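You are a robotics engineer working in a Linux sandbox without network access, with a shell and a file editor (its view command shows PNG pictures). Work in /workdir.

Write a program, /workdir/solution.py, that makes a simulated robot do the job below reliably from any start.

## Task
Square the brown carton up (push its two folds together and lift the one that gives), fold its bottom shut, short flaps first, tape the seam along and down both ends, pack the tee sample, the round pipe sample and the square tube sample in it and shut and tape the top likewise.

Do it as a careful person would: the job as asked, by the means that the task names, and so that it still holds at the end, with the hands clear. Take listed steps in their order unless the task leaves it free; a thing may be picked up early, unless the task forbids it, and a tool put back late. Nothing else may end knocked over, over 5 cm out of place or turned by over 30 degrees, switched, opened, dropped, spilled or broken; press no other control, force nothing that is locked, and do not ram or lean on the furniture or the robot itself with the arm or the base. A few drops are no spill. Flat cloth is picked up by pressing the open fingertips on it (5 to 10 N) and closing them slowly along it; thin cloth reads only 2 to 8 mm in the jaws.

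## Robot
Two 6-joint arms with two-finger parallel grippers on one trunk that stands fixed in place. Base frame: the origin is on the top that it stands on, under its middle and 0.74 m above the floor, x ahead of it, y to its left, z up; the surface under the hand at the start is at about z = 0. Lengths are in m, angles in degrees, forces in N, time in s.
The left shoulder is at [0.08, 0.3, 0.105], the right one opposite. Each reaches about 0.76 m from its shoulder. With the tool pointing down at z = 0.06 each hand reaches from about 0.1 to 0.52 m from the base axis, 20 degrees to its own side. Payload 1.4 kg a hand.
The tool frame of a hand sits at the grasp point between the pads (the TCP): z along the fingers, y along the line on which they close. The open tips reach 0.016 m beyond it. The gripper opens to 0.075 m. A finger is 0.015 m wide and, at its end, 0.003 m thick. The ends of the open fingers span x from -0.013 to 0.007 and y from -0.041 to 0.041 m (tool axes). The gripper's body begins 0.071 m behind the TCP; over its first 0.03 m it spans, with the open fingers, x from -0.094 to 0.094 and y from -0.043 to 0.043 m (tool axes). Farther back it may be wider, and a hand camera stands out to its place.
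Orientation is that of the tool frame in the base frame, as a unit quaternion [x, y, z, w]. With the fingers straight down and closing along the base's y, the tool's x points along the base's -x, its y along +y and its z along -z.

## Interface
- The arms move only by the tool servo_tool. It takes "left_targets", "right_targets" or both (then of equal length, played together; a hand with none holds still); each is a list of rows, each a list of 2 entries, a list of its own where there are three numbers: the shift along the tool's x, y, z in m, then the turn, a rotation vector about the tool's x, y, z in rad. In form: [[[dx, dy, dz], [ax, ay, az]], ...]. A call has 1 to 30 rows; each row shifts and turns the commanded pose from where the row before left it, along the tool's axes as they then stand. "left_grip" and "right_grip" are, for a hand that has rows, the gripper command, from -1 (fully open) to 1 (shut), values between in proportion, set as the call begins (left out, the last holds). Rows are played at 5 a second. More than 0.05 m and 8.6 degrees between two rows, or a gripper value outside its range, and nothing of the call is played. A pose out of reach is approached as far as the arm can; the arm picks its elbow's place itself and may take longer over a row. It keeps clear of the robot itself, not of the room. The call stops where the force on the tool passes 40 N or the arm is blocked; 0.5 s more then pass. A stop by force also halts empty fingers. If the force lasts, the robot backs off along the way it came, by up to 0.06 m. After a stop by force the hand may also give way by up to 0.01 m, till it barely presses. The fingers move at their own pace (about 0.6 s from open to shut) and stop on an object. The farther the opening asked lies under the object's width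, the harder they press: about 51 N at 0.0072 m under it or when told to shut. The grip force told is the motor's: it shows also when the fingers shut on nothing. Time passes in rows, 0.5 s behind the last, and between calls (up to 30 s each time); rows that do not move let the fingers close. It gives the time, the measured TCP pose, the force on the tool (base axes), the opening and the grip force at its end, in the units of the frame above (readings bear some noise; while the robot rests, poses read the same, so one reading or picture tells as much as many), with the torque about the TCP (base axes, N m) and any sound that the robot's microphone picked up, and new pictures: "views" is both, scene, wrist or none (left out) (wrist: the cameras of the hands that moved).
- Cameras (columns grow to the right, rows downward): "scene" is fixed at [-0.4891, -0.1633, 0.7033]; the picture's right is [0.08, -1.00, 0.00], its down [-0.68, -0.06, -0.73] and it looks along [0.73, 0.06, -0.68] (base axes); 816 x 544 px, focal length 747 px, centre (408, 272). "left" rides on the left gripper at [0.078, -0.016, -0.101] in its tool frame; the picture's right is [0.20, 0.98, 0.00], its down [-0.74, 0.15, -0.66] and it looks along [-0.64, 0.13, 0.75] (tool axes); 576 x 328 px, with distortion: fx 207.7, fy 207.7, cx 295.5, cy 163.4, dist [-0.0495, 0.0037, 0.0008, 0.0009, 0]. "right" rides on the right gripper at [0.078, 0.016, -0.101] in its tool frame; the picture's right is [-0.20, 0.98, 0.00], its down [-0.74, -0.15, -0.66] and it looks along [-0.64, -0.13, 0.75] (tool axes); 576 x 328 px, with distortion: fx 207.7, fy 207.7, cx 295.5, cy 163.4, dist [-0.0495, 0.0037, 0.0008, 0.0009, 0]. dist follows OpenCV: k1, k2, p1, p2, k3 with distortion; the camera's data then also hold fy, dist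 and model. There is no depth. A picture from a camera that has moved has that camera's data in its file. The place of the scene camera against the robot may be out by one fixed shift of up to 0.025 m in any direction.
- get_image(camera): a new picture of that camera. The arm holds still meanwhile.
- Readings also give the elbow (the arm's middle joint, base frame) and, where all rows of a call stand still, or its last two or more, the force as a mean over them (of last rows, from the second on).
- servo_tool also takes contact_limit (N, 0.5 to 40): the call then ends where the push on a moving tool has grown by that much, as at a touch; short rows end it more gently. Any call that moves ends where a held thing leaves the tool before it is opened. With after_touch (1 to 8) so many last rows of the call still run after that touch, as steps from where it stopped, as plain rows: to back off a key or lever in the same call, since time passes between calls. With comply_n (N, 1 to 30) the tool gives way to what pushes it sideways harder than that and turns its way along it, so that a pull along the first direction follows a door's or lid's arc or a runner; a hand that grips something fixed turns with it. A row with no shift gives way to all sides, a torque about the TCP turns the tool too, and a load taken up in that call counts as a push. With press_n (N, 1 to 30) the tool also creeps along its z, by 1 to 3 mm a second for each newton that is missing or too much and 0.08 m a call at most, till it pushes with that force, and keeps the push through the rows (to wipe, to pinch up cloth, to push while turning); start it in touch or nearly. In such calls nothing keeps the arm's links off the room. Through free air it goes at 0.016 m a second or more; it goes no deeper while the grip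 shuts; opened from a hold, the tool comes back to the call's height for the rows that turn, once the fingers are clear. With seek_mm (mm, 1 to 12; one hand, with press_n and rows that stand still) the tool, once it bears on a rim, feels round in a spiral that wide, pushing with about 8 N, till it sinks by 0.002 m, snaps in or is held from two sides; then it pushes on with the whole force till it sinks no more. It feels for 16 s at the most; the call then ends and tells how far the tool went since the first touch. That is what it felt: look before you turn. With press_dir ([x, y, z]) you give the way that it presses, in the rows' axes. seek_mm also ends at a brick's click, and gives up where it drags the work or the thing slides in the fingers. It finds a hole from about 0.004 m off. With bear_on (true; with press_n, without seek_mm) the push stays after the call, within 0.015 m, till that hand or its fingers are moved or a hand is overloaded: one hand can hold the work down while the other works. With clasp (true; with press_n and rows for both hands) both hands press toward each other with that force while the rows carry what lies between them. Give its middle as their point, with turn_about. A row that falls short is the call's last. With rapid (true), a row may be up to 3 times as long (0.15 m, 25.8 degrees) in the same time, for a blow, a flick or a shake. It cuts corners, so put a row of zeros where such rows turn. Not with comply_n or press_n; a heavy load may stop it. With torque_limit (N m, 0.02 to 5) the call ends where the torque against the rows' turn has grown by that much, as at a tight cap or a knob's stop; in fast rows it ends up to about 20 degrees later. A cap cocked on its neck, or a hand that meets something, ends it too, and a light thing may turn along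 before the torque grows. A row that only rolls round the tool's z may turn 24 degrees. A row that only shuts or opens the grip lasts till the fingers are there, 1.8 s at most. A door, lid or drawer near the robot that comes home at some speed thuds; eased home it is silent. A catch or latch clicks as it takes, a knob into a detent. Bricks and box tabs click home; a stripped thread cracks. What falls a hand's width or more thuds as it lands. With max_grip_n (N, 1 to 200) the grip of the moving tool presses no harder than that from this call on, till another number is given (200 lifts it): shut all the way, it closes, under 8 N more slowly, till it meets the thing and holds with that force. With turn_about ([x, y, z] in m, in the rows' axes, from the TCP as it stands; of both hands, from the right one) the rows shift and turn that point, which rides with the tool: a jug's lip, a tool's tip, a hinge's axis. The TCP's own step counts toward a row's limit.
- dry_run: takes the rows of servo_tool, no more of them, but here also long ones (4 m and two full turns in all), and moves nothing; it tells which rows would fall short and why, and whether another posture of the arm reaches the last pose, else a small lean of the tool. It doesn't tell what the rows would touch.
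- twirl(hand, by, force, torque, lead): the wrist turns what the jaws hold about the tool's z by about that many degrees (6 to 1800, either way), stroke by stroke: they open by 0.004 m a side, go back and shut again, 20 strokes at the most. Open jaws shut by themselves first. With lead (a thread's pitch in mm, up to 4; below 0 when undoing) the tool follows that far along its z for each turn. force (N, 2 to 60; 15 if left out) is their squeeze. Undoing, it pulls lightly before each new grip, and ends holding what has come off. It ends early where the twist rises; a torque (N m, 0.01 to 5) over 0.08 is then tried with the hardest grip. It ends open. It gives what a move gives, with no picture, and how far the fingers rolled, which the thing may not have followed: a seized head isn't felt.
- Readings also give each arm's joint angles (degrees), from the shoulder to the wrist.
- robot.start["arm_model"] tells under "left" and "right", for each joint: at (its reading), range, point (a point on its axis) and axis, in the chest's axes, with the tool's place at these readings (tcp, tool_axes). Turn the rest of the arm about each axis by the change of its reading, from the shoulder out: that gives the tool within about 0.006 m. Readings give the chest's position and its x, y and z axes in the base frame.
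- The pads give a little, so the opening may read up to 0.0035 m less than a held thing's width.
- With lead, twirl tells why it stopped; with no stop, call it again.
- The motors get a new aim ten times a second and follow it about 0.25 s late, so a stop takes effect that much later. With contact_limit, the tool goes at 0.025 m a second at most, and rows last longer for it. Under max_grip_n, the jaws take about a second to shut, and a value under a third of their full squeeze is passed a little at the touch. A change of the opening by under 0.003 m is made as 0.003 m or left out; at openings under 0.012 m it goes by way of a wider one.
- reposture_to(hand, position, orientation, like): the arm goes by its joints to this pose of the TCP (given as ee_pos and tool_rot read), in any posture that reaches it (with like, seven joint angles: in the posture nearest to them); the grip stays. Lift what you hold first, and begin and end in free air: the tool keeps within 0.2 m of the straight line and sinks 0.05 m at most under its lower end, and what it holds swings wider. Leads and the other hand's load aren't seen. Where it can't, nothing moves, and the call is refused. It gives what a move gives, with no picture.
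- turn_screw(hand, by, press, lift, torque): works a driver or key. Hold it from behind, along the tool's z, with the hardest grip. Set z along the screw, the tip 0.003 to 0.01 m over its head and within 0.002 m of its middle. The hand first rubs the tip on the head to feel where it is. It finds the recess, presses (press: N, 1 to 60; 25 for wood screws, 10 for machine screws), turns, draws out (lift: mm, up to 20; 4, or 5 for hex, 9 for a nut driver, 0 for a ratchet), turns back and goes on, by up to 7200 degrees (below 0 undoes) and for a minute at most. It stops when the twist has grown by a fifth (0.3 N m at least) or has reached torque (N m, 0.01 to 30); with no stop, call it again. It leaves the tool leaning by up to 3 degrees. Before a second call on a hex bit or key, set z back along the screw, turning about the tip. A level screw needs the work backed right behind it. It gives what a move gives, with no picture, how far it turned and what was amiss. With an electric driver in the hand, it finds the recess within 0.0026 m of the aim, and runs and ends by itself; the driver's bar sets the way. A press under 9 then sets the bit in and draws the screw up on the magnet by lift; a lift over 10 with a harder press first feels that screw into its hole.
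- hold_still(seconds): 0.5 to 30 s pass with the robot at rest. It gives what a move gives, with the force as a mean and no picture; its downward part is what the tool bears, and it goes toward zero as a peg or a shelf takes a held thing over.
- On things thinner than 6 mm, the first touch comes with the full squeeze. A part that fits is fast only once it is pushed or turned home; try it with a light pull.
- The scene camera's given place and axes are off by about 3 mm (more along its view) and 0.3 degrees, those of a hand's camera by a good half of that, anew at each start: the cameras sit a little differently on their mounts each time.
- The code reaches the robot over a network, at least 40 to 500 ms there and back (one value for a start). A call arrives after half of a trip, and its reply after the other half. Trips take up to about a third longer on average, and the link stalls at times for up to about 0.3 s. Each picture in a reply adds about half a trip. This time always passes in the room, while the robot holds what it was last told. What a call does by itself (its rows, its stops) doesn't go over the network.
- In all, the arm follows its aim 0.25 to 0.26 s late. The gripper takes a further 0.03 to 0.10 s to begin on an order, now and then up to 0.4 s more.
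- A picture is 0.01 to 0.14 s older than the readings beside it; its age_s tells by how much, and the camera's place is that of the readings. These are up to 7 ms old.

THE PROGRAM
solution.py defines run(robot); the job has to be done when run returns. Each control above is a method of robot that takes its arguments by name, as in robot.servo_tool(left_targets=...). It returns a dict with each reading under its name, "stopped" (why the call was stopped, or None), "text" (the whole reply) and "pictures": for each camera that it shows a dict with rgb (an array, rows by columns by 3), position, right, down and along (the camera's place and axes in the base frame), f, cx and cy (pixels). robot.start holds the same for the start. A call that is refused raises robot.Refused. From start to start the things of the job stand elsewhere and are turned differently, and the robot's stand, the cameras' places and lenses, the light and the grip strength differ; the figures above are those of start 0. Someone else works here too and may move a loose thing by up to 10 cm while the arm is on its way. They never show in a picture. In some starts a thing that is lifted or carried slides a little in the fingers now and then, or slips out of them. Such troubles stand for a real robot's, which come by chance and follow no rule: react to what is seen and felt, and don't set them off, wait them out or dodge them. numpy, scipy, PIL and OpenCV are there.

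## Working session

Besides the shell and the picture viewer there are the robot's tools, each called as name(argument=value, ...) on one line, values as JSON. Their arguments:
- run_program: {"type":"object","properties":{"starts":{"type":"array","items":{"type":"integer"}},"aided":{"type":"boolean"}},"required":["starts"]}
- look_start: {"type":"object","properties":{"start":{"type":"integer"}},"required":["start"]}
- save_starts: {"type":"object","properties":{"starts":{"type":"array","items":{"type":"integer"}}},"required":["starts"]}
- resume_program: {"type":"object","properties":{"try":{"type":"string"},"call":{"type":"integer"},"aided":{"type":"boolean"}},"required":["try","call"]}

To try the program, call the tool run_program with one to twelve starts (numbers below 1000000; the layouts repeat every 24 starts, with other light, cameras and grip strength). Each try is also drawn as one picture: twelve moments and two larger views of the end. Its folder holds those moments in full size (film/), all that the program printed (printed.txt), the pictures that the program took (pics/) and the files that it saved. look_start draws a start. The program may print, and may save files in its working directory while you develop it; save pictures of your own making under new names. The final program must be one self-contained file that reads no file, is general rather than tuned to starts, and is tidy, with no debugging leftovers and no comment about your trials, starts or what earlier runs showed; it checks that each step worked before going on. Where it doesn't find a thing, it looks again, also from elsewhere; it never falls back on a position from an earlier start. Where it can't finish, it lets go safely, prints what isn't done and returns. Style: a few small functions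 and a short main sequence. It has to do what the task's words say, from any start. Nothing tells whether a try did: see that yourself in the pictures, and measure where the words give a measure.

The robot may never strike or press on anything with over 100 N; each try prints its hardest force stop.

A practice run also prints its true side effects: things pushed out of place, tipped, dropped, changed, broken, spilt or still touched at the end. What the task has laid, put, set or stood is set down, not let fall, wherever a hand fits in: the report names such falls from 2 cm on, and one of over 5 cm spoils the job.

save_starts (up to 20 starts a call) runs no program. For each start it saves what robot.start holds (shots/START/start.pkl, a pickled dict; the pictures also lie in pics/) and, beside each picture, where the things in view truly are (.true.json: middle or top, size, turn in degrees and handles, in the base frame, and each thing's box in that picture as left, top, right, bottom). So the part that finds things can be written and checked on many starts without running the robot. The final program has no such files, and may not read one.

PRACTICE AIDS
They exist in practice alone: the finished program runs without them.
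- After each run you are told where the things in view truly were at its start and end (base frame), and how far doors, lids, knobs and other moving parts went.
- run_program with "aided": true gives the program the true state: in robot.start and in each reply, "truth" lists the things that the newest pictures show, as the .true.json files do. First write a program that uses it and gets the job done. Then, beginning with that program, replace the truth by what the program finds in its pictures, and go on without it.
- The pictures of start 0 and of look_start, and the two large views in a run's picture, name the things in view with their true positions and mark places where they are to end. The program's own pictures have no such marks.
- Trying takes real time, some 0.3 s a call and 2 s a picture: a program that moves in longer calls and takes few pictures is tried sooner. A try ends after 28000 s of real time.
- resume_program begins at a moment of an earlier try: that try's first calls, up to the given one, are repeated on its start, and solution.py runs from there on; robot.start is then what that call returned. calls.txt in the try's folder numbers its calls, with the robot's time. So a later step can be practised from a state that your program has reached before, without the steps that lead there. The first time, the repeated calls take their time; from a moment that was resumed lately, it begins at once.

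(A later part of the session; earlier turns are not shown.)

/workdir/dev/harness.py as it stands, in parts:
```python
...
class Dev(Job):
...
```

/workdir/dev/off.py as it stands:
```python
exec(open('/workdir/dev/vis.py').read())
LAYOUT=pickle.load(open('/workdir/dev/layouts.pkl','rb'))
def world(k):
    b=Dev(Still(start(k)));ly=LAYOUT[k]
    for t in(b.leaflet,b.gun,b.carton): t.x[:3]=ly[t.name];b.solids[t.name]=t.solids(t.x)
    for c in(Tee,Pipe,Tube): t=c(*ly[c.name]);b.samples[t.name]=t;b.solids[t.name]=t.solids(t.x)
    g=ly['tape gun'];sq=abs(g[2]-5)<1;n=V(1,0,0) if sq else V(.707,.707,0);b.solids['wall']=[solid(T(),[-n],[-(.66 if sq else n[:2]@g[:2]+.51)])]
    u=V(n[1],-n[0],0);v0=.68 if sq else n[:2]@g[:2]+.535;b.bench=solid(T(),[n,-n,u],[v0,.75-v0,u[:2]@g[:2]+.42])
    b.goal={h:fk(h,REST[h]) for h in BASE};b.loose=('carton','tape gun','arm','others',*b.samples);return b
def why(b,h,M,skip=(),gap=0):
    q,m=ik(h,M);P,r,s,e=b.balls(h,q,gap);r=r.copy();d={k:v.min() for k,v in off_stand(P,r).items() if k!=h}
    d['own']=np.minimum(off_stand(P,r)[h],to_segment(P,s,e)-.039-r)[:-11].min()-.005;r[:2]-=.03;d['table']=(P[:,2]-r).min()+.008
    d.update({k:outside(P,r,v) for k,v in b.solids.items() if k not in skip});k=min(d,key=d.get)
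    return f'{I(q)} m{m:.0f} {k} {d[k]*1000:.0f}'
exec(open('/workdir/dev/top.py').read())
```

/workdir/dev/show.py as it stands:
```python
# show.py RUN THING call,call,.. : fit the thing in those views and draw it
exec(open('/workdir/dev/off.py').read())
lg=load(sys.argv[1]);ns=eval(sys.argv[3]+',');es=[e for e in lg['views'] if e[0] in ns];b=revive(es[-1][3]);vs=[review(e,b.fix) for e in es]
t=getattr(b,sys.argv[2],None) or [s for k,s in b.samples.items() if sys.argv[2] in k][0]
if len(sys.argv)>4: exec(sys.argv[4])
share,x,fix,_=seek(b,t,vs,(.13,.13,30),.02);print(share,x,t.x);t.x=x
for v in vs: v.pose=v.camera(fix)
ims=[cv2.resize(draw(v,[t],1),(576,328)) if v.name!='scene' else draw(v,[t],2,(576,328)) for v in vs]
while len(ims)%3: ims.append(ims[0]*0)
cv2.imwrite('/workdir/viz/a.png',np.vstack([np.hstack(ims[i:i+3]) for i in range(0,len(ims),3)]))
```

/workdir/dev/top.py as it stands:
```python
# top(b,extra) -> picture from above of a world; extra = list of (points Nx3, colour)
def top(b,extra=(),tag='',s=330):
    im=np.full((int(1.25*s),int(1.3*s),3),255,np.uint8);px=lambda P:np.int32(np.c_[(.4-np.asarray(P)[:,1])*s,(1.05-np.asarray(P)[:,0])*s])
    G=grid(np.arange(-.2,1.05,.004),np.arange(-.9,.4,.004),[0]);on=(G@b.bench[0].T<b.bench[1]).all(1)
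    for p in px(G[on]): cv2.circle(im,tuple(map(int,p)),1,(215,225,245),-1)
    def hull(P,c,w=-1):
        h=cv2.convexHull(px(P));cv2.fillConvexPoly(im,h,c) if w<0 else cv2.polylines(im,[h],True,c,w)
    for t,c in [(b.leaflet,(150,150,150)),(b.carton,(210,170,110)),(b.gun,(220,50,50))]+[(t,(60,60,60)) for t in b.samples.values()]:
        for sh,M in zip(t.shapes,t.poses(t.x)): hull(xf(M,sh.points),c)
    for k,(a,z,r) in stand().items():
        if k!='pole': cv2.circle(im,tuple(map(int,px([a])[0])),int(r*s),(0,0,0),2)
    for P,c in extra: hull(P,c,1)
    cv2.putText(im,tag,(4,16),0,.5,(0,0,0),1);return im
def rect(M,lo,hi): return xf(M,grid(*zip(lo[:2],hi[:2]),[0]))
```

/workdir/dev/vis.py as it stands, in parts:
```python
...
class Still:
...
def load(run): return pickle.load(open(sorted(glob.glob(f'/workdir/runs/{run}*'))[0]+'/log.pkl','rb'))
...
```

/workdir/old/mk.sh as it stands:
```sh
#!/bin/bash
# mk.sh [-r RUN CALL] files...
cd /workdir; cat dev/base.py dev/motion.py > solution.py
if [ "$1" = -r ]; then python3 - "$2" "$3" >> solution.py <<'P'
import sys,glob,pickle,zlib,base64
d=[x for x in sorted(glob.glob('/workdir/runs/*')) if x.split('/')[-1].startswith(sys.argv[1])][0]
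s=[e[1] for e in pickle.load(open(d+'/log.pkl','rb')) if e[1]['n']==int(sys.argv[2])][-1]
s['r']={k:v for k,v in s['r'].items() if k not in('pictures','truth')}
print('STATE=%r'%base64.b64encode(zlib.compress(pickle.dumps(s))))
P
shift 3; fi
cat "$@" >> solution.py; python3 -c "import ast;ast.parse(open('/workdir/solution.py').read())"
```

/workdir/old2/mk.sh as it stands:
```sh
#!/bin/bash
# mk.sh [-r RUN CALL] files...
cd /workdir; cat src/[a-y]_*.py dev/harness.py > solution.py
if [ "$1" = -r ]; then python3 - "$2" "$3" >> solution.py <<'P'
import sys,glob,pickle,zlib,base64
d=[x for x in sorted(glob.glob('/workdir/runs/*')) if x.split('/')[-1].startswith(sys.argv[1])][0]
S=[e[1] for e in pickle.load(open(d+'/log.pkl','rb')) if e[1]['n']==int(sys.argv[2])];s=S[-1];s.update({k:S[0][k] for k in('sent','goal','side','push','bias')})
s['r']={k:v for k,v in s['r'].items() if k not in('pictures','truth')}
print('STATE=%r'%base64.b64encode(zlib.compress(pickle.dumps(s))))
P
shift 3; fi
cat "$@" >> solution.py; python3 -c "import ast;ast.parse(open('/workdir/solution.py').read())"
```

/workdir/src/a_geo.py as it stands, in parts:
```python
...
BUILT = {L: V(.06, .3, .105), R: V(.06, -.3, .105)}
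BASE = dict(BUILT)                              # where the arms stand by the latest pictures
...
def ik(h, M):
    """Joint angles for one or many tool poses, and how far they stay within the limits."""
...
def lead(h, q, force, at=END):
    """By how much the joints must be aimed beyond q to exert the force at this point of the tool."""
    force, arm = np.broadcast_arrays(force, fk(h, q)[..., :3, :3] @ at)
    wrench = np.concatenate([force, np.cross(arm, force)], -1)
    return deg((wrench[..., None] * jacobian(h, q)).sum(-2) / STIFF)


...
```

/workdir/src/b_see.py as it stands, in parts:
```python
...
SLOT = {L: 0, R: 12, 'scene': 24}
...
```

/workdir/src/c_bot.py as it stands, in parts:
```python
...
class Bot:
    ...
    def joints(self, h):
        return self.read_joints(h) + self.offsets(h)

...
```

```bash
cd /workdir && cat > dev/t.py <<'E'
exec(open('/workdir/dev/off.py').read())
lg=load('077')
for e in lg['log']:
    if 484<=e['n']<=503:
        r=e['r'];b=Dev(Still(r));b.fix=e['fix'];BASE.update({h:BUILT[h]+b.fix[SLOT[h]+6:][:3] for h in BASE});q=ik(R,e['goal'][R])[0]
        print(e['n'],r['time'],np.round(b.joints(R),1),'goal',np.round(q,1),'lead',np.round(sum(lead(R,q,*p) for p in e['push'][R]),1),r['right_finger_gap'],e['seen'].get('red tape gun',{}).get('centre'))
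print(lg['marks']['held']['bias'],lg['marks']['held']['side'])
E
python3 dev/t.py; python3 dev/show.py 077 carton 492,493,494
```

```text
484 762.4 [-33.  -12.7 114.9 -13.4 -77.8   5.2] goal [-33.  -12.7 114.4 -11.8 -77.9   4. ] lead [ 0.  -1.  -1.2 -3.   0.  -0.1] 0.0218 [0.432, -0.351, 0.254]
485 762.4 [-33.  -12.7 114.9 -13.4 -77.8   5.2] goal [-33.  -12.7 114.4 -11.8 -77.9   4. ] lead [ 0.  -1.  -1.2 -3.   0.  -0.1] 0.0218 [0.433, -0.351, 0.254]
486 763.9 [-32.  -12.2 111.1  -7.6 -78.6  -2.6] goal [-31.9 -10.6 109.4  -3.4 -78.8  -5.7] lead [ 0.  -1.  -1.2 -3.1 -0.4 -0.4] 0.0218 [0.439, -0.351, 0.268]
487 765.0 [-32.  -11.6 110.8  -6.2 -79.3  -4.1] goal [-31.9 -10.6 109.4  -3.4 -78.8  -5.7] lead [ 0.  -1.  -1.2 -3.1 -0.4 -0.4] 0.0218 [0.44, -0.352, 0.264]
488 766.6 [-32.  -11.6 110.7  -6.2 -79.3  -4.2] goal [-31.9 -10.6 109.4  -3.4 -78.8  -5.7] lead [ 0.  -1.  -1.2 -3.1 -0.4 -0.4] 0.0218 [0.44, -0.352, 0.264]
489 767.9 [-31.9 -11.6 110.7  -6.1 -79.3  -4.2] goal [-31.9 -10.6 109.4  -3.4 -78.8  -5.7] lead [ 0.  -1.  -1.2 -3.1 -0.4 -0.4] 0.0218 [0.44, -0.351, 0.264]
490 769.1 [-31.9 -11.7 110.6  -6.  -79.3  -4.2] goal [-31.9 -10.6 109.4  -3.4 -78.8  -5.7] lead [ 0.  -1.  -1.2 -3.1 -0.4 -0.4] 0.0218 [0.44, -0.351, 0.264]
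491 769.9 [-31.9 -11.7 110.6  -5.7 -79.1  -4.5] goal [-31.9 -10.6 109.4  -3.4 -78.8  -5.7] lead [ 0.  -1.  -1.2 -3.1 -0.4 -0.4] 0.0218 [0.44, -0.351, 0.264]
492 769.9 [-31.9 -11.7 110.6  -5.7 -79.1  -4.5] goal [-31.9 -10.6 109.4  -3.4 -78.8  -5.7] lead [ 0.  -1.  -1.2 -3.1 -0.4 -0.4] 0.0218 [0.44, -0.351, 0.264]
493 769.9 [-31.9 -11.7 110.6  -5.7 -79.1  -4.5] goal [-31.9 -10.6 109.4  -3.4 -78.8  -5.7] lead [ 0.  -1.  -1.2 -3.1 -0.4 -0.4] 0.0218 [0.44, -0.351, 0.264]
494 769.9 [-31.9 -11.7 110.6  -5.7 -79.1  -4.5] goal [-31.9 -10.6 109.4  -3.4 -78.8  -5.7] lead [ 0.  -1.  -1.2 -3.1 -0.4 -0.4] 0.0218 [0.44, -0.351, 0.264]
495 771.5 [-31.9 -10.8 109.3  -2.8 -78.4  -6.2] goal [-31.9 -10.6 109.4  -3.4 -78.8  -5.7] lead [ 0.  -1.  -1.2 -3.1 -0.4 -0.4] 0.0218 [0.442, -0.354, 0.262]
496 773.1 [-31.  -15.1 112.6  -1.4 -77.1  -5.5] goal [-30.9 -16.2 113.8  -2.7 -77.6  -5.1] lead [ 0.  -0.9 -1.2 -3.  -0.4 -0.2] 0.0218 [0.428, -0.34, 0.259]
497 774.2 [-30.8 -14.2 110.5   1.1 -77.   -7. ] goal [-31.1 -15.7 113.4  -2.8 -77.7  -5.2] lead [ 1.1 -1.  -0.   7.2 -6.8  9.9] 0.0218 [0.426, -0.338, 0.256]
498 775.0 [-31.1 -13.9 110.4   1.7 -77.2  -7.7] goal [-31.2 -15.  112.9  -2.9 -77.9  -5.3] lead [ 1.1 -1.1 -0.   7.2 -6.8  9.9] 0.0218 [0.426, -0.339, 0.259]
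499 777.0 [-31.  -13.8 104.2   8.4 -77.1  -5.5] goal [-30.9 -14.9 103.8   6.3 -77.5  -7.4] lead [ 1.1 -1.2 -0.2  7.1 -6.8  9.8] 0.0218 [0.425, -0.337, 0.292]
500 777.9 [-30.4 -15.6 103.6   9.  -77.   -6.4] goal [-30.4 -16.3 103.1   8.4 -76.9  -9.5] lead [ 1.  -1.2 -0.4  5.5 -5.9  8.3] 0.0218 [0.421, -0.333, 0.301]
501 781.5 [-24.2 -30.3 112.2  18.6 -65.3 -23.5] goal [-23.2 -32.9 111.1  16.  -69.5 -18.3] lead [0.  0.7 1.2 3.7 0.2 0.6] 0.0218 [0.39, -0.313, 0.294]
502 781.5 [-24.2 -30.3 112.2  18.6 -65.3 -23.5] goal [-23.2 -32.9 111.1  16.  -69.5 -18.3] lead [0.  1.1 1.8 5.6 0.4 1. ] 0.0218 [0.39, -0.313, 0.294]
503 784.4 [-13.6 -45.6 123.4  19.5 -49.8 -32.4] goal [-11.3 -47.7 122.8  18.1 -57.4 -25. ] lead [0.  1.1 2.  7.9 0.2 2.7] 0.0221 [0.363, -0.295, 0.285]
{'left': array([ 0.    ,  0.1608, -1.8008,  0.661 , -0.0663,  0.1418]), 'right': array([ 0.4039,  0.5875, -0.6797,  1.1746,  0.8163, -0.6138])} {'left': array([ 1., -1.,  1., -1.,  1., -1.]), 'right': array([ 1.,  1., -1.,  1.,  1., -1.])}
0.4716981132075472 [  0.2968  -0.2074 -45.3919  92.1099  96.2076  53.4191  93.6527  51.6929] [  0.2978  -0.2075 -44.9881  92.2606  96.2175  53.2759  93.6527  51.3034]
```

View /workdir/viz/a.png

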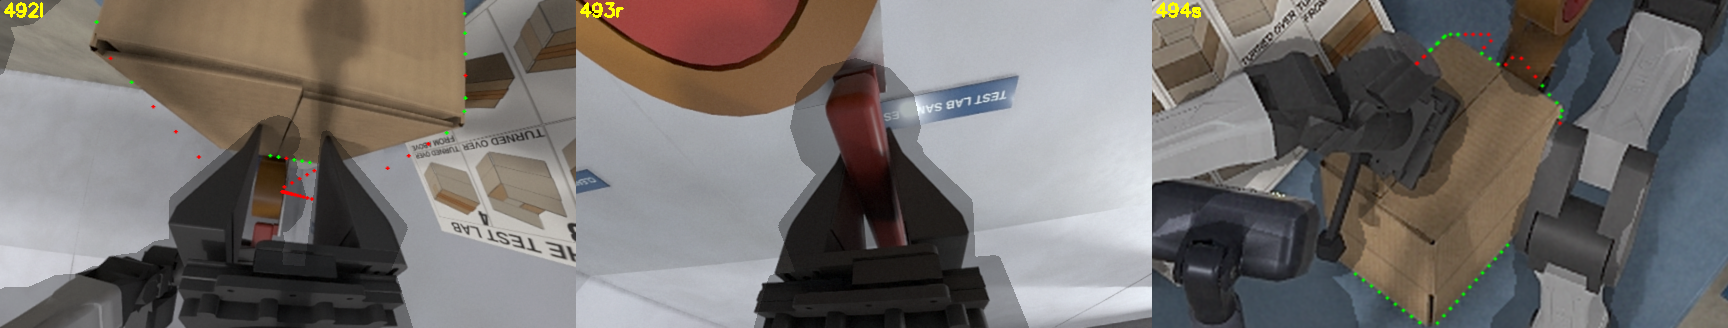

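```bash
cd /workdir && wc -l src/*.py && cat src/i_tape.py && cat dev/j3.py && cat mk.sh
```

```text
  277 src/a_geo.py
  203 src/b_see.py
  291 src/c_bot.py
  184 src/d_things.py
  120 src/e_survey.py
  159 src/f_handle.py
  255 src/g_square.py
  154 src/h_flaps.py
  147 src/i_tape.py
 1790 total


# ---------------------------------------------------------------- taping

ROLLER = T((.141, -.05, .029), rz(-5))      # on the gun


def seam(c):
    """The frame of the seam: x runs from the right end, where the tape starts, to the left one."""
    return c.pose @ T(Z * (c.height + HINGE[FAR] + WALL / 2), rz(180))


def gun_at(Q, x, z, slope):
    """The gun with its roller at x and z of the seam Q, and its handle leading and rising by slope."""
    return Q @ T((x, 0, z), ry(-slope) @ frame(Y, -X)) @ inv(ROLLER)


def check_hold(b):
    """Looks how the gun sits in the fingers."""
    load, b.load[R] = b.load[R], np.zeros((0, 4))
    views, b.load[R] = b.look(), load
    held = Held(b.pose(R), *b.held)
    share, x, _, _ = locate(b, held, views, held.x, .02)
    print('#hold', round(share, 2), I(x * V(1000, 1000, 1000, 1, 1, 1)))
    if share < .3 or b.gap(R) < .015:
        raise Trouble('the tape gun has slipped')
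    b.held = b.gun, held.slipped(x)


def hold_seam(b):
    """The open left hand presses both long flaps flat."""
    c = b.carton
    b.move(L, on_top(c, -.04, 0, .045, 0, 42), .01)
    for z, force, gap in ((.025, 4, .06), (.01, 10, .049), (0, 15, .042), (0, 19, .042)):
        b.push[L] = [(-Z * force, END)]
        b.play({L: line(b.goal[L], on_top(c, -.04, 0, z, 0, 45), .004)}, {L: jaws(gap)})
    b.say('hold', L)
    b.carton = see(b, c.but(upper=np.full(4, 90)))


def hold_aside(b):
    """The left hand makes way for the gun, and holds the carton down by its far edge."""
    c = b.carton
    b.relax(L)
    b.move(L, on_top(c, -.04, 0, .03, 0, 45), .01)
    b.move(L, on_top(c, -.025, .058, .03, -33, 45), grip=1)
    b.settle(L)
    b.move(L, on_top(c, -.025, .058, 0, -33, 45), .008)
    b.press(L, -19 * Z)
    b.say('side', L)


def stroke(b):
    """Rolls the tape up the right end, along the seam and down the left end, and tilts the gun to cut it."""
    def roll(x, z, slope, ahead=0, down=0):
        force = Q[:3, 0] * ahead
        b.push = {R: [weight(b), (force - Z * down, roller)], L: [(-.6 * force - 19 * Z, END)]}
        b.play({R: line(b.goal[R], gun_at(Q, x, z, slope) @ inv(hold), .006, 3), L: [b.goal[L]]})
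        b.gunsay(Q, (x, z, slope, ahead, down), roller)
        return xf(inv(Q) @ b.pose(R), roller)[::2]

    Q, hold = seam(b.carton), b.held[1]
    roller = xf(hold, ROLLER[:3, 3])
    x, z = roll(-.135, -.06, 94)
    for _ in range(2):
        x, z = roll(x, -.06, 94, 7)
    roll(x, -.022, 92, 7)
    for z in np.arange(-.016, .03, .004):
        if roll(x, z, 90, 6)[0] > x + .014:
            break
    z = roll(-.1, z + .006, 80, 0, 9)[1]
    z = roll(-.07, z, 72, 0, 11)[1]
    hold_aside(b)
    b.mark('aside')
    for x, slope in ((-.025, 66), (.025, 62), (.06, 60), (.09, 58)):
        z = roll(x, z, slope, 0, 10)[1]
    for x in np.arange(.098, .16, .006):
        x, low = roll(x, z, 56, 0, 8)
        if low < z - .006:
            break
    z -= .0125
    x = roll(x, z - .012, 40)[0]
    for depth in (.014, .014, .035, .06):
        x = roll(x, z - depth, 38, -5)[0]
    for slope in (46, 54, 60, 66, 72):
        roll(x, z - .06, slope, -5)
        if 'snap' in b.now['text']:
            break
    roll(x + .03, z - .06, slope)
    roll(x + .03, .045, 60)
    b.relax(L)
    b.nudge(L, Z * .04, .012)


def bare(b, views):
    """Where the tape belongs, from end to end: 1 where the views show none, 0 where they do, else not a number."""
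    Q, leg = seam(b.carton), np.linspace(-.04, -.008, 4)
    P = np.vstack([V(-.114, 0, leg), V(np.linspace(-.1, .1, 17), 0, 0), V(.114, 0, leg[::-1])])
    normals = np.where(P[:, 2:] < 0, X * np.sign(P[:, :1]), Z) @ Q[:3, :3].T
    across = xf(Q, P + V(-.05, -.01, .01, .05)[:, None, None] * Y)
    votes = []
    for view in views:
        view.screens = []
        r, _, blue = np.log(cv2.GaussianBlur(view.rgb, (0, 0), 1) + 6).transpose(2, 0, 1)
        tint, rays = view.at(r - blue, view.pixels(across)), view.pose[:3, 3] - across[1]
        clear = ~view.hidden(across) & (tint > .27) & ((rays * normals).sum(1) > .25 * norm(rays, axis=1))
        strip, card = (np.where(clear[k], tint[k], np.nan) for k in ([1, 2], [0, 3]))
        votes.append(np.fmax(*strip) - np.fmin(*card))
    print('#tint', I(np.nan_to_num(np.fmax.reduce(votes), nan=-9.9) * 10))
    return np.heaviside(.25 - np.fmax.reduce(votes), 0)


def taped(b):
    """Whether the tape runs along the seam and down both ends."""
    b.carton = see(b, *[b.carton.but(upper=(94, a, 94, a)) for a in (90, 53)])
    Q, views = seam(b.carton), b.look()
    for h, x, way in ((L, .114, -X - Z * .7), (R, -.114, X - Z * .7), (L, .04, -Z), (R, -.04, -Z)):
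        if np.isnan(bare(b, views)[slice(12, None) if h == L else slice(13)]).any():
            with suppress(Blocked):
                b.peer(h, xf(Q, (x, 0, -.02)), Q[:3, :3] @ way, .22)
                views += b.look(h, 'scene')
    missing = bare(b, views)
    return not np.nansum(missing) and np.isnan(missing).sum() < 4


def tape(b):
    for _ in range(4):
        slide(b, b.station, (.02, 6))
        pick(b, b.gun)
        place = b.gun.pose
        approach(b, b.carton, lambda: {R: gun_at(seam(b.carton), -.16, -.06, 94) @ inv(b.held[1]),
                                       L: on_top(b.carton, -.045, 0, .07, 0, 36)}, {L: .071})
        b.settle(L, R)
        check_hold(b)
        b.gunsay(seam(b.carton), (0,) * 5, xf(b.held[1], ROLLER[:3, 3]))
        b.move(R, gun_at(seam(b.carton), -.16, -.06, 94) @ inv(b.held[1]))
        hold_seam(b)
        b.settle(R)
        b.mark('held')
        stroke(b)
        withdraw(b, L)
        put(b, place)
        b.mark('put')
        if taped(b):
            return
        break
    raise Trouble('the tape does not cover the seam')
def job(b):
    b.station=flat(.31,-.2,-50)
    tape(b);b.mark('taped')
#!/bin/bash
# mk.sh [-r RUN MARK] files...   (RUN = prefix of run dirs; states of all its starts are embedded)
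cd /workdir; cat src/[a-y]_*.py dev/harness.py > solution.py
if [ "$1" = -r ]; then python3 - "$2" "$3" >> solution.py <<'P'
import sys,glob,pickle,zlib,base64
o=[]
for d in sorted(x for p in sys.argv[1].split(',') for x in glob.glob('/workdir/runs/'+p+'*')):
    s=pickle.load(open(d+'/log.pkl','rb'))['marks'].get(sys.argv[2])
    if s: o.append(base64.b64encode(zlib.compress(pickle.dumps(s))));print(d.split('/')[-1],'call',s['n'],file=sys.stderr)
print('STATES=%r'%o)
P
shift 3; fi
cat "$@" >> solution.py; python3 -c "import ast;ast.parse(open('/workdir/solution.py').read())"
```

```bash
cd /workdir && cat src/c_bot.py
```

```text
# ---------------------------------------------------------------- moving

def jaws(gap):
    return 1 - gap / .0375


class Bot:
    """Moves the two soft arms, allowing for their friction, their misreadings and the forces that they are to exert."""

    def __init__(self, robot):
        self.robot, self.now = robot, robot.start
        BASE.update(BUILT)
        self.fix, self.tints, ties = 0 * DOUBT, {}, np.diag(DOUBT)
        for h in BASE:                                   # the misreadings cancel where the hands begin
            i = SLOT[h]
            ties[i + 6:i + 9, i:i + 6] = -jacobian(h, self.read_joints(h))[:3] * rad(DOUBT[i:i + 6])
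        self.doubt = ties @ ties.T
        self.sent = {h: self.reading(h) for h in BASE}   # as commanded
        self.goal = {h: self.pose(h) for h in BASE}      # as meant
        self.side = {h: np.zeros(6) for h in BASE}       # which way each joint went last
        self.bias = {h: np.zeros(6) for h in BASE}
        self.push = {h: [] for h in BASE}                # (force, its point in the tool frame)
        self.load = {h: np.zeros((0, 4)) for h in BASE}  # balls that fill what the hand holds
        self.solids = {}

    def call(self, control, **args):
        try:
            reply = getattr(self.robot, control)(**args)
        except self.robot.Refused as why:
            raise Trouble(f'refused: {why}')
        if control not in ('get_image', 'dry_run'):
            self.now = reply
        return reply

    def reading(self, h):
        return T(self.now[h + '_ee_pos'], Rotation.from_quat(self.now[h + '_tool_rot']).as_matrix())

    def offsets(self, h):
        return self.fix[SLOT[h]:][:6]

    def read_joints(self, h):
        return ik(h, shift(self.reading(h), BASE[h] - BUILT[h]))[0]

    def joints(self, h):
        return self.read_joints(h) + self.offsets(h)

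    def pose(self, h):
        return fk(h, self.joints(h))

    def gap(self, h):
        return self.now[h + '_finger_gap']

    def view(self, name, picture):
        self.tints[name] = max(self.tints.get(name, (-1, 1)), white_balance(picture), key=lambda tint: tint[0])
        arm = (self.reading(name), self.read_joints(name)) if name in BASE else ()
        view = View(name, picture, self.tints[name][1], *arm)
        view.pose = view.camera(self.fix)
        balls = [[(*p, r + .006) for p in np.linspace(a, b, 16)] for a, b, r in stand().values()]
        balls.append([(-.2, 0, .64, .09)])
        for h in BASE:
            P, r, _, _ = self.balls(h, self.joints(h))
            balls.append(np.c_[P, r + .012][np.r_[9:len(r) - 11, -9:0] if h == name else slice(None)])
        view.mask(np.vstack(balls), self.gap(name) if name in BASE else 0)
        return view

    def look(self, *cameras):
        return [self.view(c, self.call('get_image', camera=c)['pictures'][c]) for c in cameras or SLOT]

    def align(self, views):
        for view in views:
            view.pose = view.camera(self.fix)

    def correct(self, fix, doubt):
        """Takes over a better guess at the misreadings."""
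        for h in BASE:
            q = ik(h, self.goal[h])[0] + fix[SLOT[h]:][:6] - self.offsets(h)
            BASE[h] = BUILT[h] + fix[SLOT[h] + 6:][:3]
            self.goal[h] = fk(h, q)
        self.fix, self.doubt = fix, doubt + np.diag(DOUBT ** 2) * .001

    def leads(self, h, path):
        """Joint angles along the path, and how far beyond them to aim against friction and for the hand's push."""
        joints, margin = ik(h, [self.goal[h]] + path)
        if margin[1:].min() < -2:
            raise Blocked(f'the {h} hand cannot reach there')
        sides = [self.side[h]]
        for step in np.diff(joints, axis=0):
            sides.append(np.clip(sides[-1] + step / .2, -1, 1))
        self.side[h], q = sides[-1], joints[1:]
        return q, SLACK * sides[1:] + self.bias[h] + sum(lead(h, q, *push) for push in self.push[h])

    def rows(self, aims):
        """The arguments that take the hands through these poses."""
        return {h + '_targets': [[D[:3, 3].tolist(), rotvec(D[:3, :3]).tolist()]
                                 for D in inv([self.sent[h], *poses[:-1]]) @ poses] for h, poses in aims.items()}

    def aims(self, paths):
        """What to command for the paths, leading them by less where the robot would not allow it."""
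        plan = {h: self.leads(h, path) for h, path in paths.items()}
        roomy = min(self.own_room(h, q + ahead).min() for h, (q, ahead) in plan.items()) > .015
        for share in (1, .85, .7, .5, .3):
            aims = {h: shift(fk(h, np.clip(q + ahead * share - self.offsets(h), LO[h], HI[h])), BUILT[h] - BASE[h])
                    for h, (q, ahead) in plan.items()}
            some = {h: poses[::-1 - len(poses) // 30][::-1] for h, poses in aims.items()}
            if roomy or 'short by' not in self.call('dry_run', **self.rows(some))['text']:
                return aims
        raise Blocked('the arms would meet the robot')

    def play(self, paths, grips=()):
        """Plays a list of poses for one hand or both."""
        n = max(map(len, paths.values()))
        aims = self.aims({h: list(p) + [p[-1]] * (n - len(p)) for h, p in paths.items()})
        poses = {h: [self.sent[h]] for h in paths}
        for i in range(n):
            k = max(len(line(poses[h][-1], aims[h][i], .048, 8.3)) for h in paths)
            for h, done in poses.items():
                done += [lerp(done[-1], aims[h][i], (j + 1) / k) for j in range(k)]
        self.goal.update({h: path[-1] for h, path in paths.items()})
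        for i in range(1, len(poses[h]), 30):
            part = {h: poses[h][i:i + 30] for h in paths}
            reply = self.call('servo_tool', **self.rows(part), **{h + '_grip': g for h, g in dict(grips).items()})
            self.sent.update({h: part[h][-1] for h in paths})
            if reply['stopped'] or 'approached as far' in reply['text']:
                for h in paths:
                    self.resume(h)
                raise Trouble(f"a move was stopped: {reply['stopped']}")

    def resume(self, h):
        """Starts afresh from where the hand is, after a call that ended early."""
        self.relax(h)
        self.sent[h], self.goal[h] = self.reading(h), self.pose(h)
        self.call('reposture_to', hand=h, position=self.now[h + '_ee_pos'], orientation=self.now[h + '_tool_rot'])

    def move(self, h, goal, step=.03, wait=0, grip=None):
        self.play({h: line(self.goal[h], goal, step) + [goal] * wait}, {} if grip is None else {h: grip})

    def moves(self, goals, step=.03):
        self.play({h: line(self.goal[h], goal, step) for h, goal in goals.items()})

    def nudge(self, h, d, step=.03):
        self.move(h, shift(self.goal[h], d), step)

    def hold(self, rows=3):
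        """Both hands stay, with whatever push they have been given."""
        self.play({h: [self.goal[h]] * rows for h in BASE})

    def grip(self, h, value):
        self.move(h, self.goal[h], wait=3, grip=value)

    def press(self, h, force, at=END):
        self.push[h] = [(force, at)]
        self.move(h, self.goal[h], wait=2)

    def lag(self, h):
        return ik(h, self.goal[h])[0] - self.joints(h)

    def settle(self, *hands):
        """Takes out what is left between the goals and the readings."""
        for _ in range(3):
            hands = [h for h in hands if (V(*dist(self.pose(h), self.goal[h])) > (.0012, 1)).any()]
            for h in hands:
                off = abs(self.lag(h)) > .12
                self.side[h][off] = np.sign(self.lag(h)[off])
                self.bias[h][off] += .8 * self.lag(h)[off]
            if hands:
                self.play({h: [self.goal[h]] for h in hands})

    def follow(self, paths, within=.005, tries=4):
        """Plays the paths against some load, and pushes on till these hands have got to their ends."""
        rest = {h: [self.goal[h]] for h in BASE if self.push[h]}
        for _ in range(tries):
            self.play({**rest, **paths})
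            for h in paths:
                self.bias[h] = np.clip(self.bias[h] + .7 * self.lag(h), -BIAS, BIAS)
            if all(dist(self.pose(h), self.goal[h])[0] < within for h in paths):
                return True
            paths = {h: [self.goal[h]] for h in paths}
        return False

    def relax(self, *hands):
        for h in hands:
            self.push[h], self.bias[h] = [], np.zeros(6)

    def touch(self, h, goal, early=.008, far=.02):
        """Creeps to the goal and on until something holds the hand back; gives the pose there."""
        way = unit(goal[:3, 3] - self.goal[h][:3, 3])
        self.move(h, shift(goal, -way * early), .008)
        least = np.inf
        for _ in range(int((early + far) / .004) + 1):
            lag = (self.goal[h] - self.pose(h))[:3, 3] @ way
            least = min(least, lag)
            if lag - least > .005:
                break
            self.nudge(h, way * .004, .002)
        return self.pose(h)

    def balls(self, h, q, gap=None):
        return arm_balls(h, q, np.vstack([hand_balls(h, self.gap(h) if gap is None else gap), self.load[h]]))

    def obstacles(self, skip=()):
        return [part for name, parts in self.solids.items() if name not in skip for part in parts]

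    def apart(self, h, q, others, gap=None):
        """How far the arm stays from the other one at any of these poses of its hand."""
        P, r, _, _ = self.balls(h, q, gap)
        Q, t, _, _ = self.balls(OTHER[h], ik(OTHER[h], others)[0], gap)
        return (norm(P[..., None, None, :] - Q, axis=-1) - r[:, None, None] - t).min((-1, -2, -3)) - .015

    def own_room(self, h, q, gap=None, alone=False):
        """How far the arm stays from the robot itself at one or many sets of joint angles."""
        P, r, s, e = self.balls(h, q, gap)
        fixed = off_stand(P, r)
        own = np.minimum(fixed.pop(h), to_segment(P, s, e) - .039 - r)[..., :-11]
        gaps = [g.min(-1) for g in fixed.values()] + [own.min(-1) - .005]
        return np.min(gaps if alone else gaps + [self.apart(h, q, [self.goal[OTHER[h]]], gap)], 0)

    def room(self, h, q, skip=(), gap=None, more=(), tips=0):
        """How much room the arm has all round; tips is added to that of the fingertips and under what they hold."""
        P, r, _, _ = self.balls(h, q, gap)
        r[:2] -= tips
        things = outside(P, r, self.obstacles(skip) + list(more))
        r[9:-11] -= 2 * tips
        return np.min([self.own_room(h, q, gap, 'arm' in skip), things, (P[..., 2] - r).min(-1) + .008], 0)

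    def fit(self, h, poses, skip=(), gap=0, more=(), force=None):
        """How well the arm fits at all of these tool poses, also while it exerts the force: above 0 where it does."""
        q, margin = ik(h, np.stack(np.broadcast_arrays(*poses), -3))
        gaps = [(margin - 3) / 400, self.room(h, q, skip, gap, more, .03)]
        if force is not None:
            q = q + lead(h, q, force[..., None, :])
            gaps += [self.own_room(h, q, gap, True) + .01, (np.minimum(q - LO[h], HI[h] - q).min(-1) + 3) / 400]
        return np.min(gaps, 0).min(-1)

    def route(self, h, a, z, gap):
        """Joint angles to pass on a free way from a to z."""
        ends = [(self.room(h, q, gap=gap), fk(h, q)[:3, 3]) for q in (a, z)]

        def free(u, v, need):
            q = np.linspace(u, v, 30)
            M, _, _, _, c = chain(h, q)
            for room, p in ends:
                need = np.minimum(need, room - .003 + .2 * norm(M[..., :3, 3] - p, axis=-1))
            outward = ((c - BASE[h]) * rz(q[..., 0])[..., 0]).sum(-1)
            return ((self.room(h, q, gap=gap) > need) & (outward > .045) & (q[..., 2] > 20)).all(0)

        if free(a, z, .03):
            return [z]
        rng, weight = np.random.default_rng(0), V(1.5, 1.5, 1, .6, .5, .4)
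        for need, spread in ((.035, .8), (.03, 1.3), (.022, 1), (.015, 1.5), (.008, 1), (.002, .6)):
            via = a + (z - a) * rng.choice([0, .3, .5, .7, 1], (1500, 1))
            via += (rng.normal(size=via.shape) * 22 + V(0, -12, -6, 0, 0, 0)) * spread * rng.uniform(.2, 1, (1500, 1))
            via = np.clip(via, LO[h] + 8, HI[h] - 8)
            via = via[self.room(h, via, gap=gap) > need][:250]
            first, last = via[free(via * 0 + a, via, need)], via[free(via, via * 0 + z, need)]
            u, v = np.repeat(first, len(last), 0), np.tile(last, (len(first), 1))
            cost = sum(norm(d * weight, axis=-1) for d in (u - a, v - u, z - v))
            for batch in np.array_split(np.argsort(cost)[:600], 6) if len(cost) > 5 else ():
                good = batch[free(u[batch], v[batch], need)]
                if len(good):
                    return [u[good[0]], v[good[0]], z]
        raise Blocked(f'no free way for the {h} hand')

    def travel(self, h, goal, gap=None):
        """Goes to the goal by a way that keeps clear of everything known."""
        a, (z, margin) = ik(h, self.goal[h])[0], ik(h, goal)
        if margin < 0:
            raise Blocked(f'the {h} hand cannot reach there')
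        way = [a] + self.route(h, a, z, gap)
        self.bias[h] *= 0
        path = [M for u, v in zip(way, way[1:]) for M in joint_line(h, u, v)]
        self.play({h: path + [goal]}, {} if gap is None else {h: jaws(gap)})

    def peer(self, h, target, way, distance=.3, roll=0):
        """Brings the hand's camera to look at the target, about along the way."""
        k = .016 if h == R else -.016

        def pose(head, pitch, roll, d):
            A = pointing(head, pitch, roll)
            ray = A @ unit((-.45, -k * 8, .88))
            return T(target - ray * d[..., None] - A @ V(.078, k, -.101), A), ray

        def room(*x):
            M, ray = pose(*x)
            q = ik(h, M)[0]
            compact = np.minimum(q[:, 2] - 35, 150 - q[:, 2]) / 400
            return np.minimum(self.fit(h, [M], gap=None), compact).clip(max=.05) + .05 * (ray @ unit(way) - 1)

        x = choose(room, (deg(np.arctan2(*(target - BASE[h])[1::-1])), 60, roll, distance), (120, 70, 120, .1), .05)
        self.travel(h, pose(*x)[0], None if len(self.load[h]) else 0)
```

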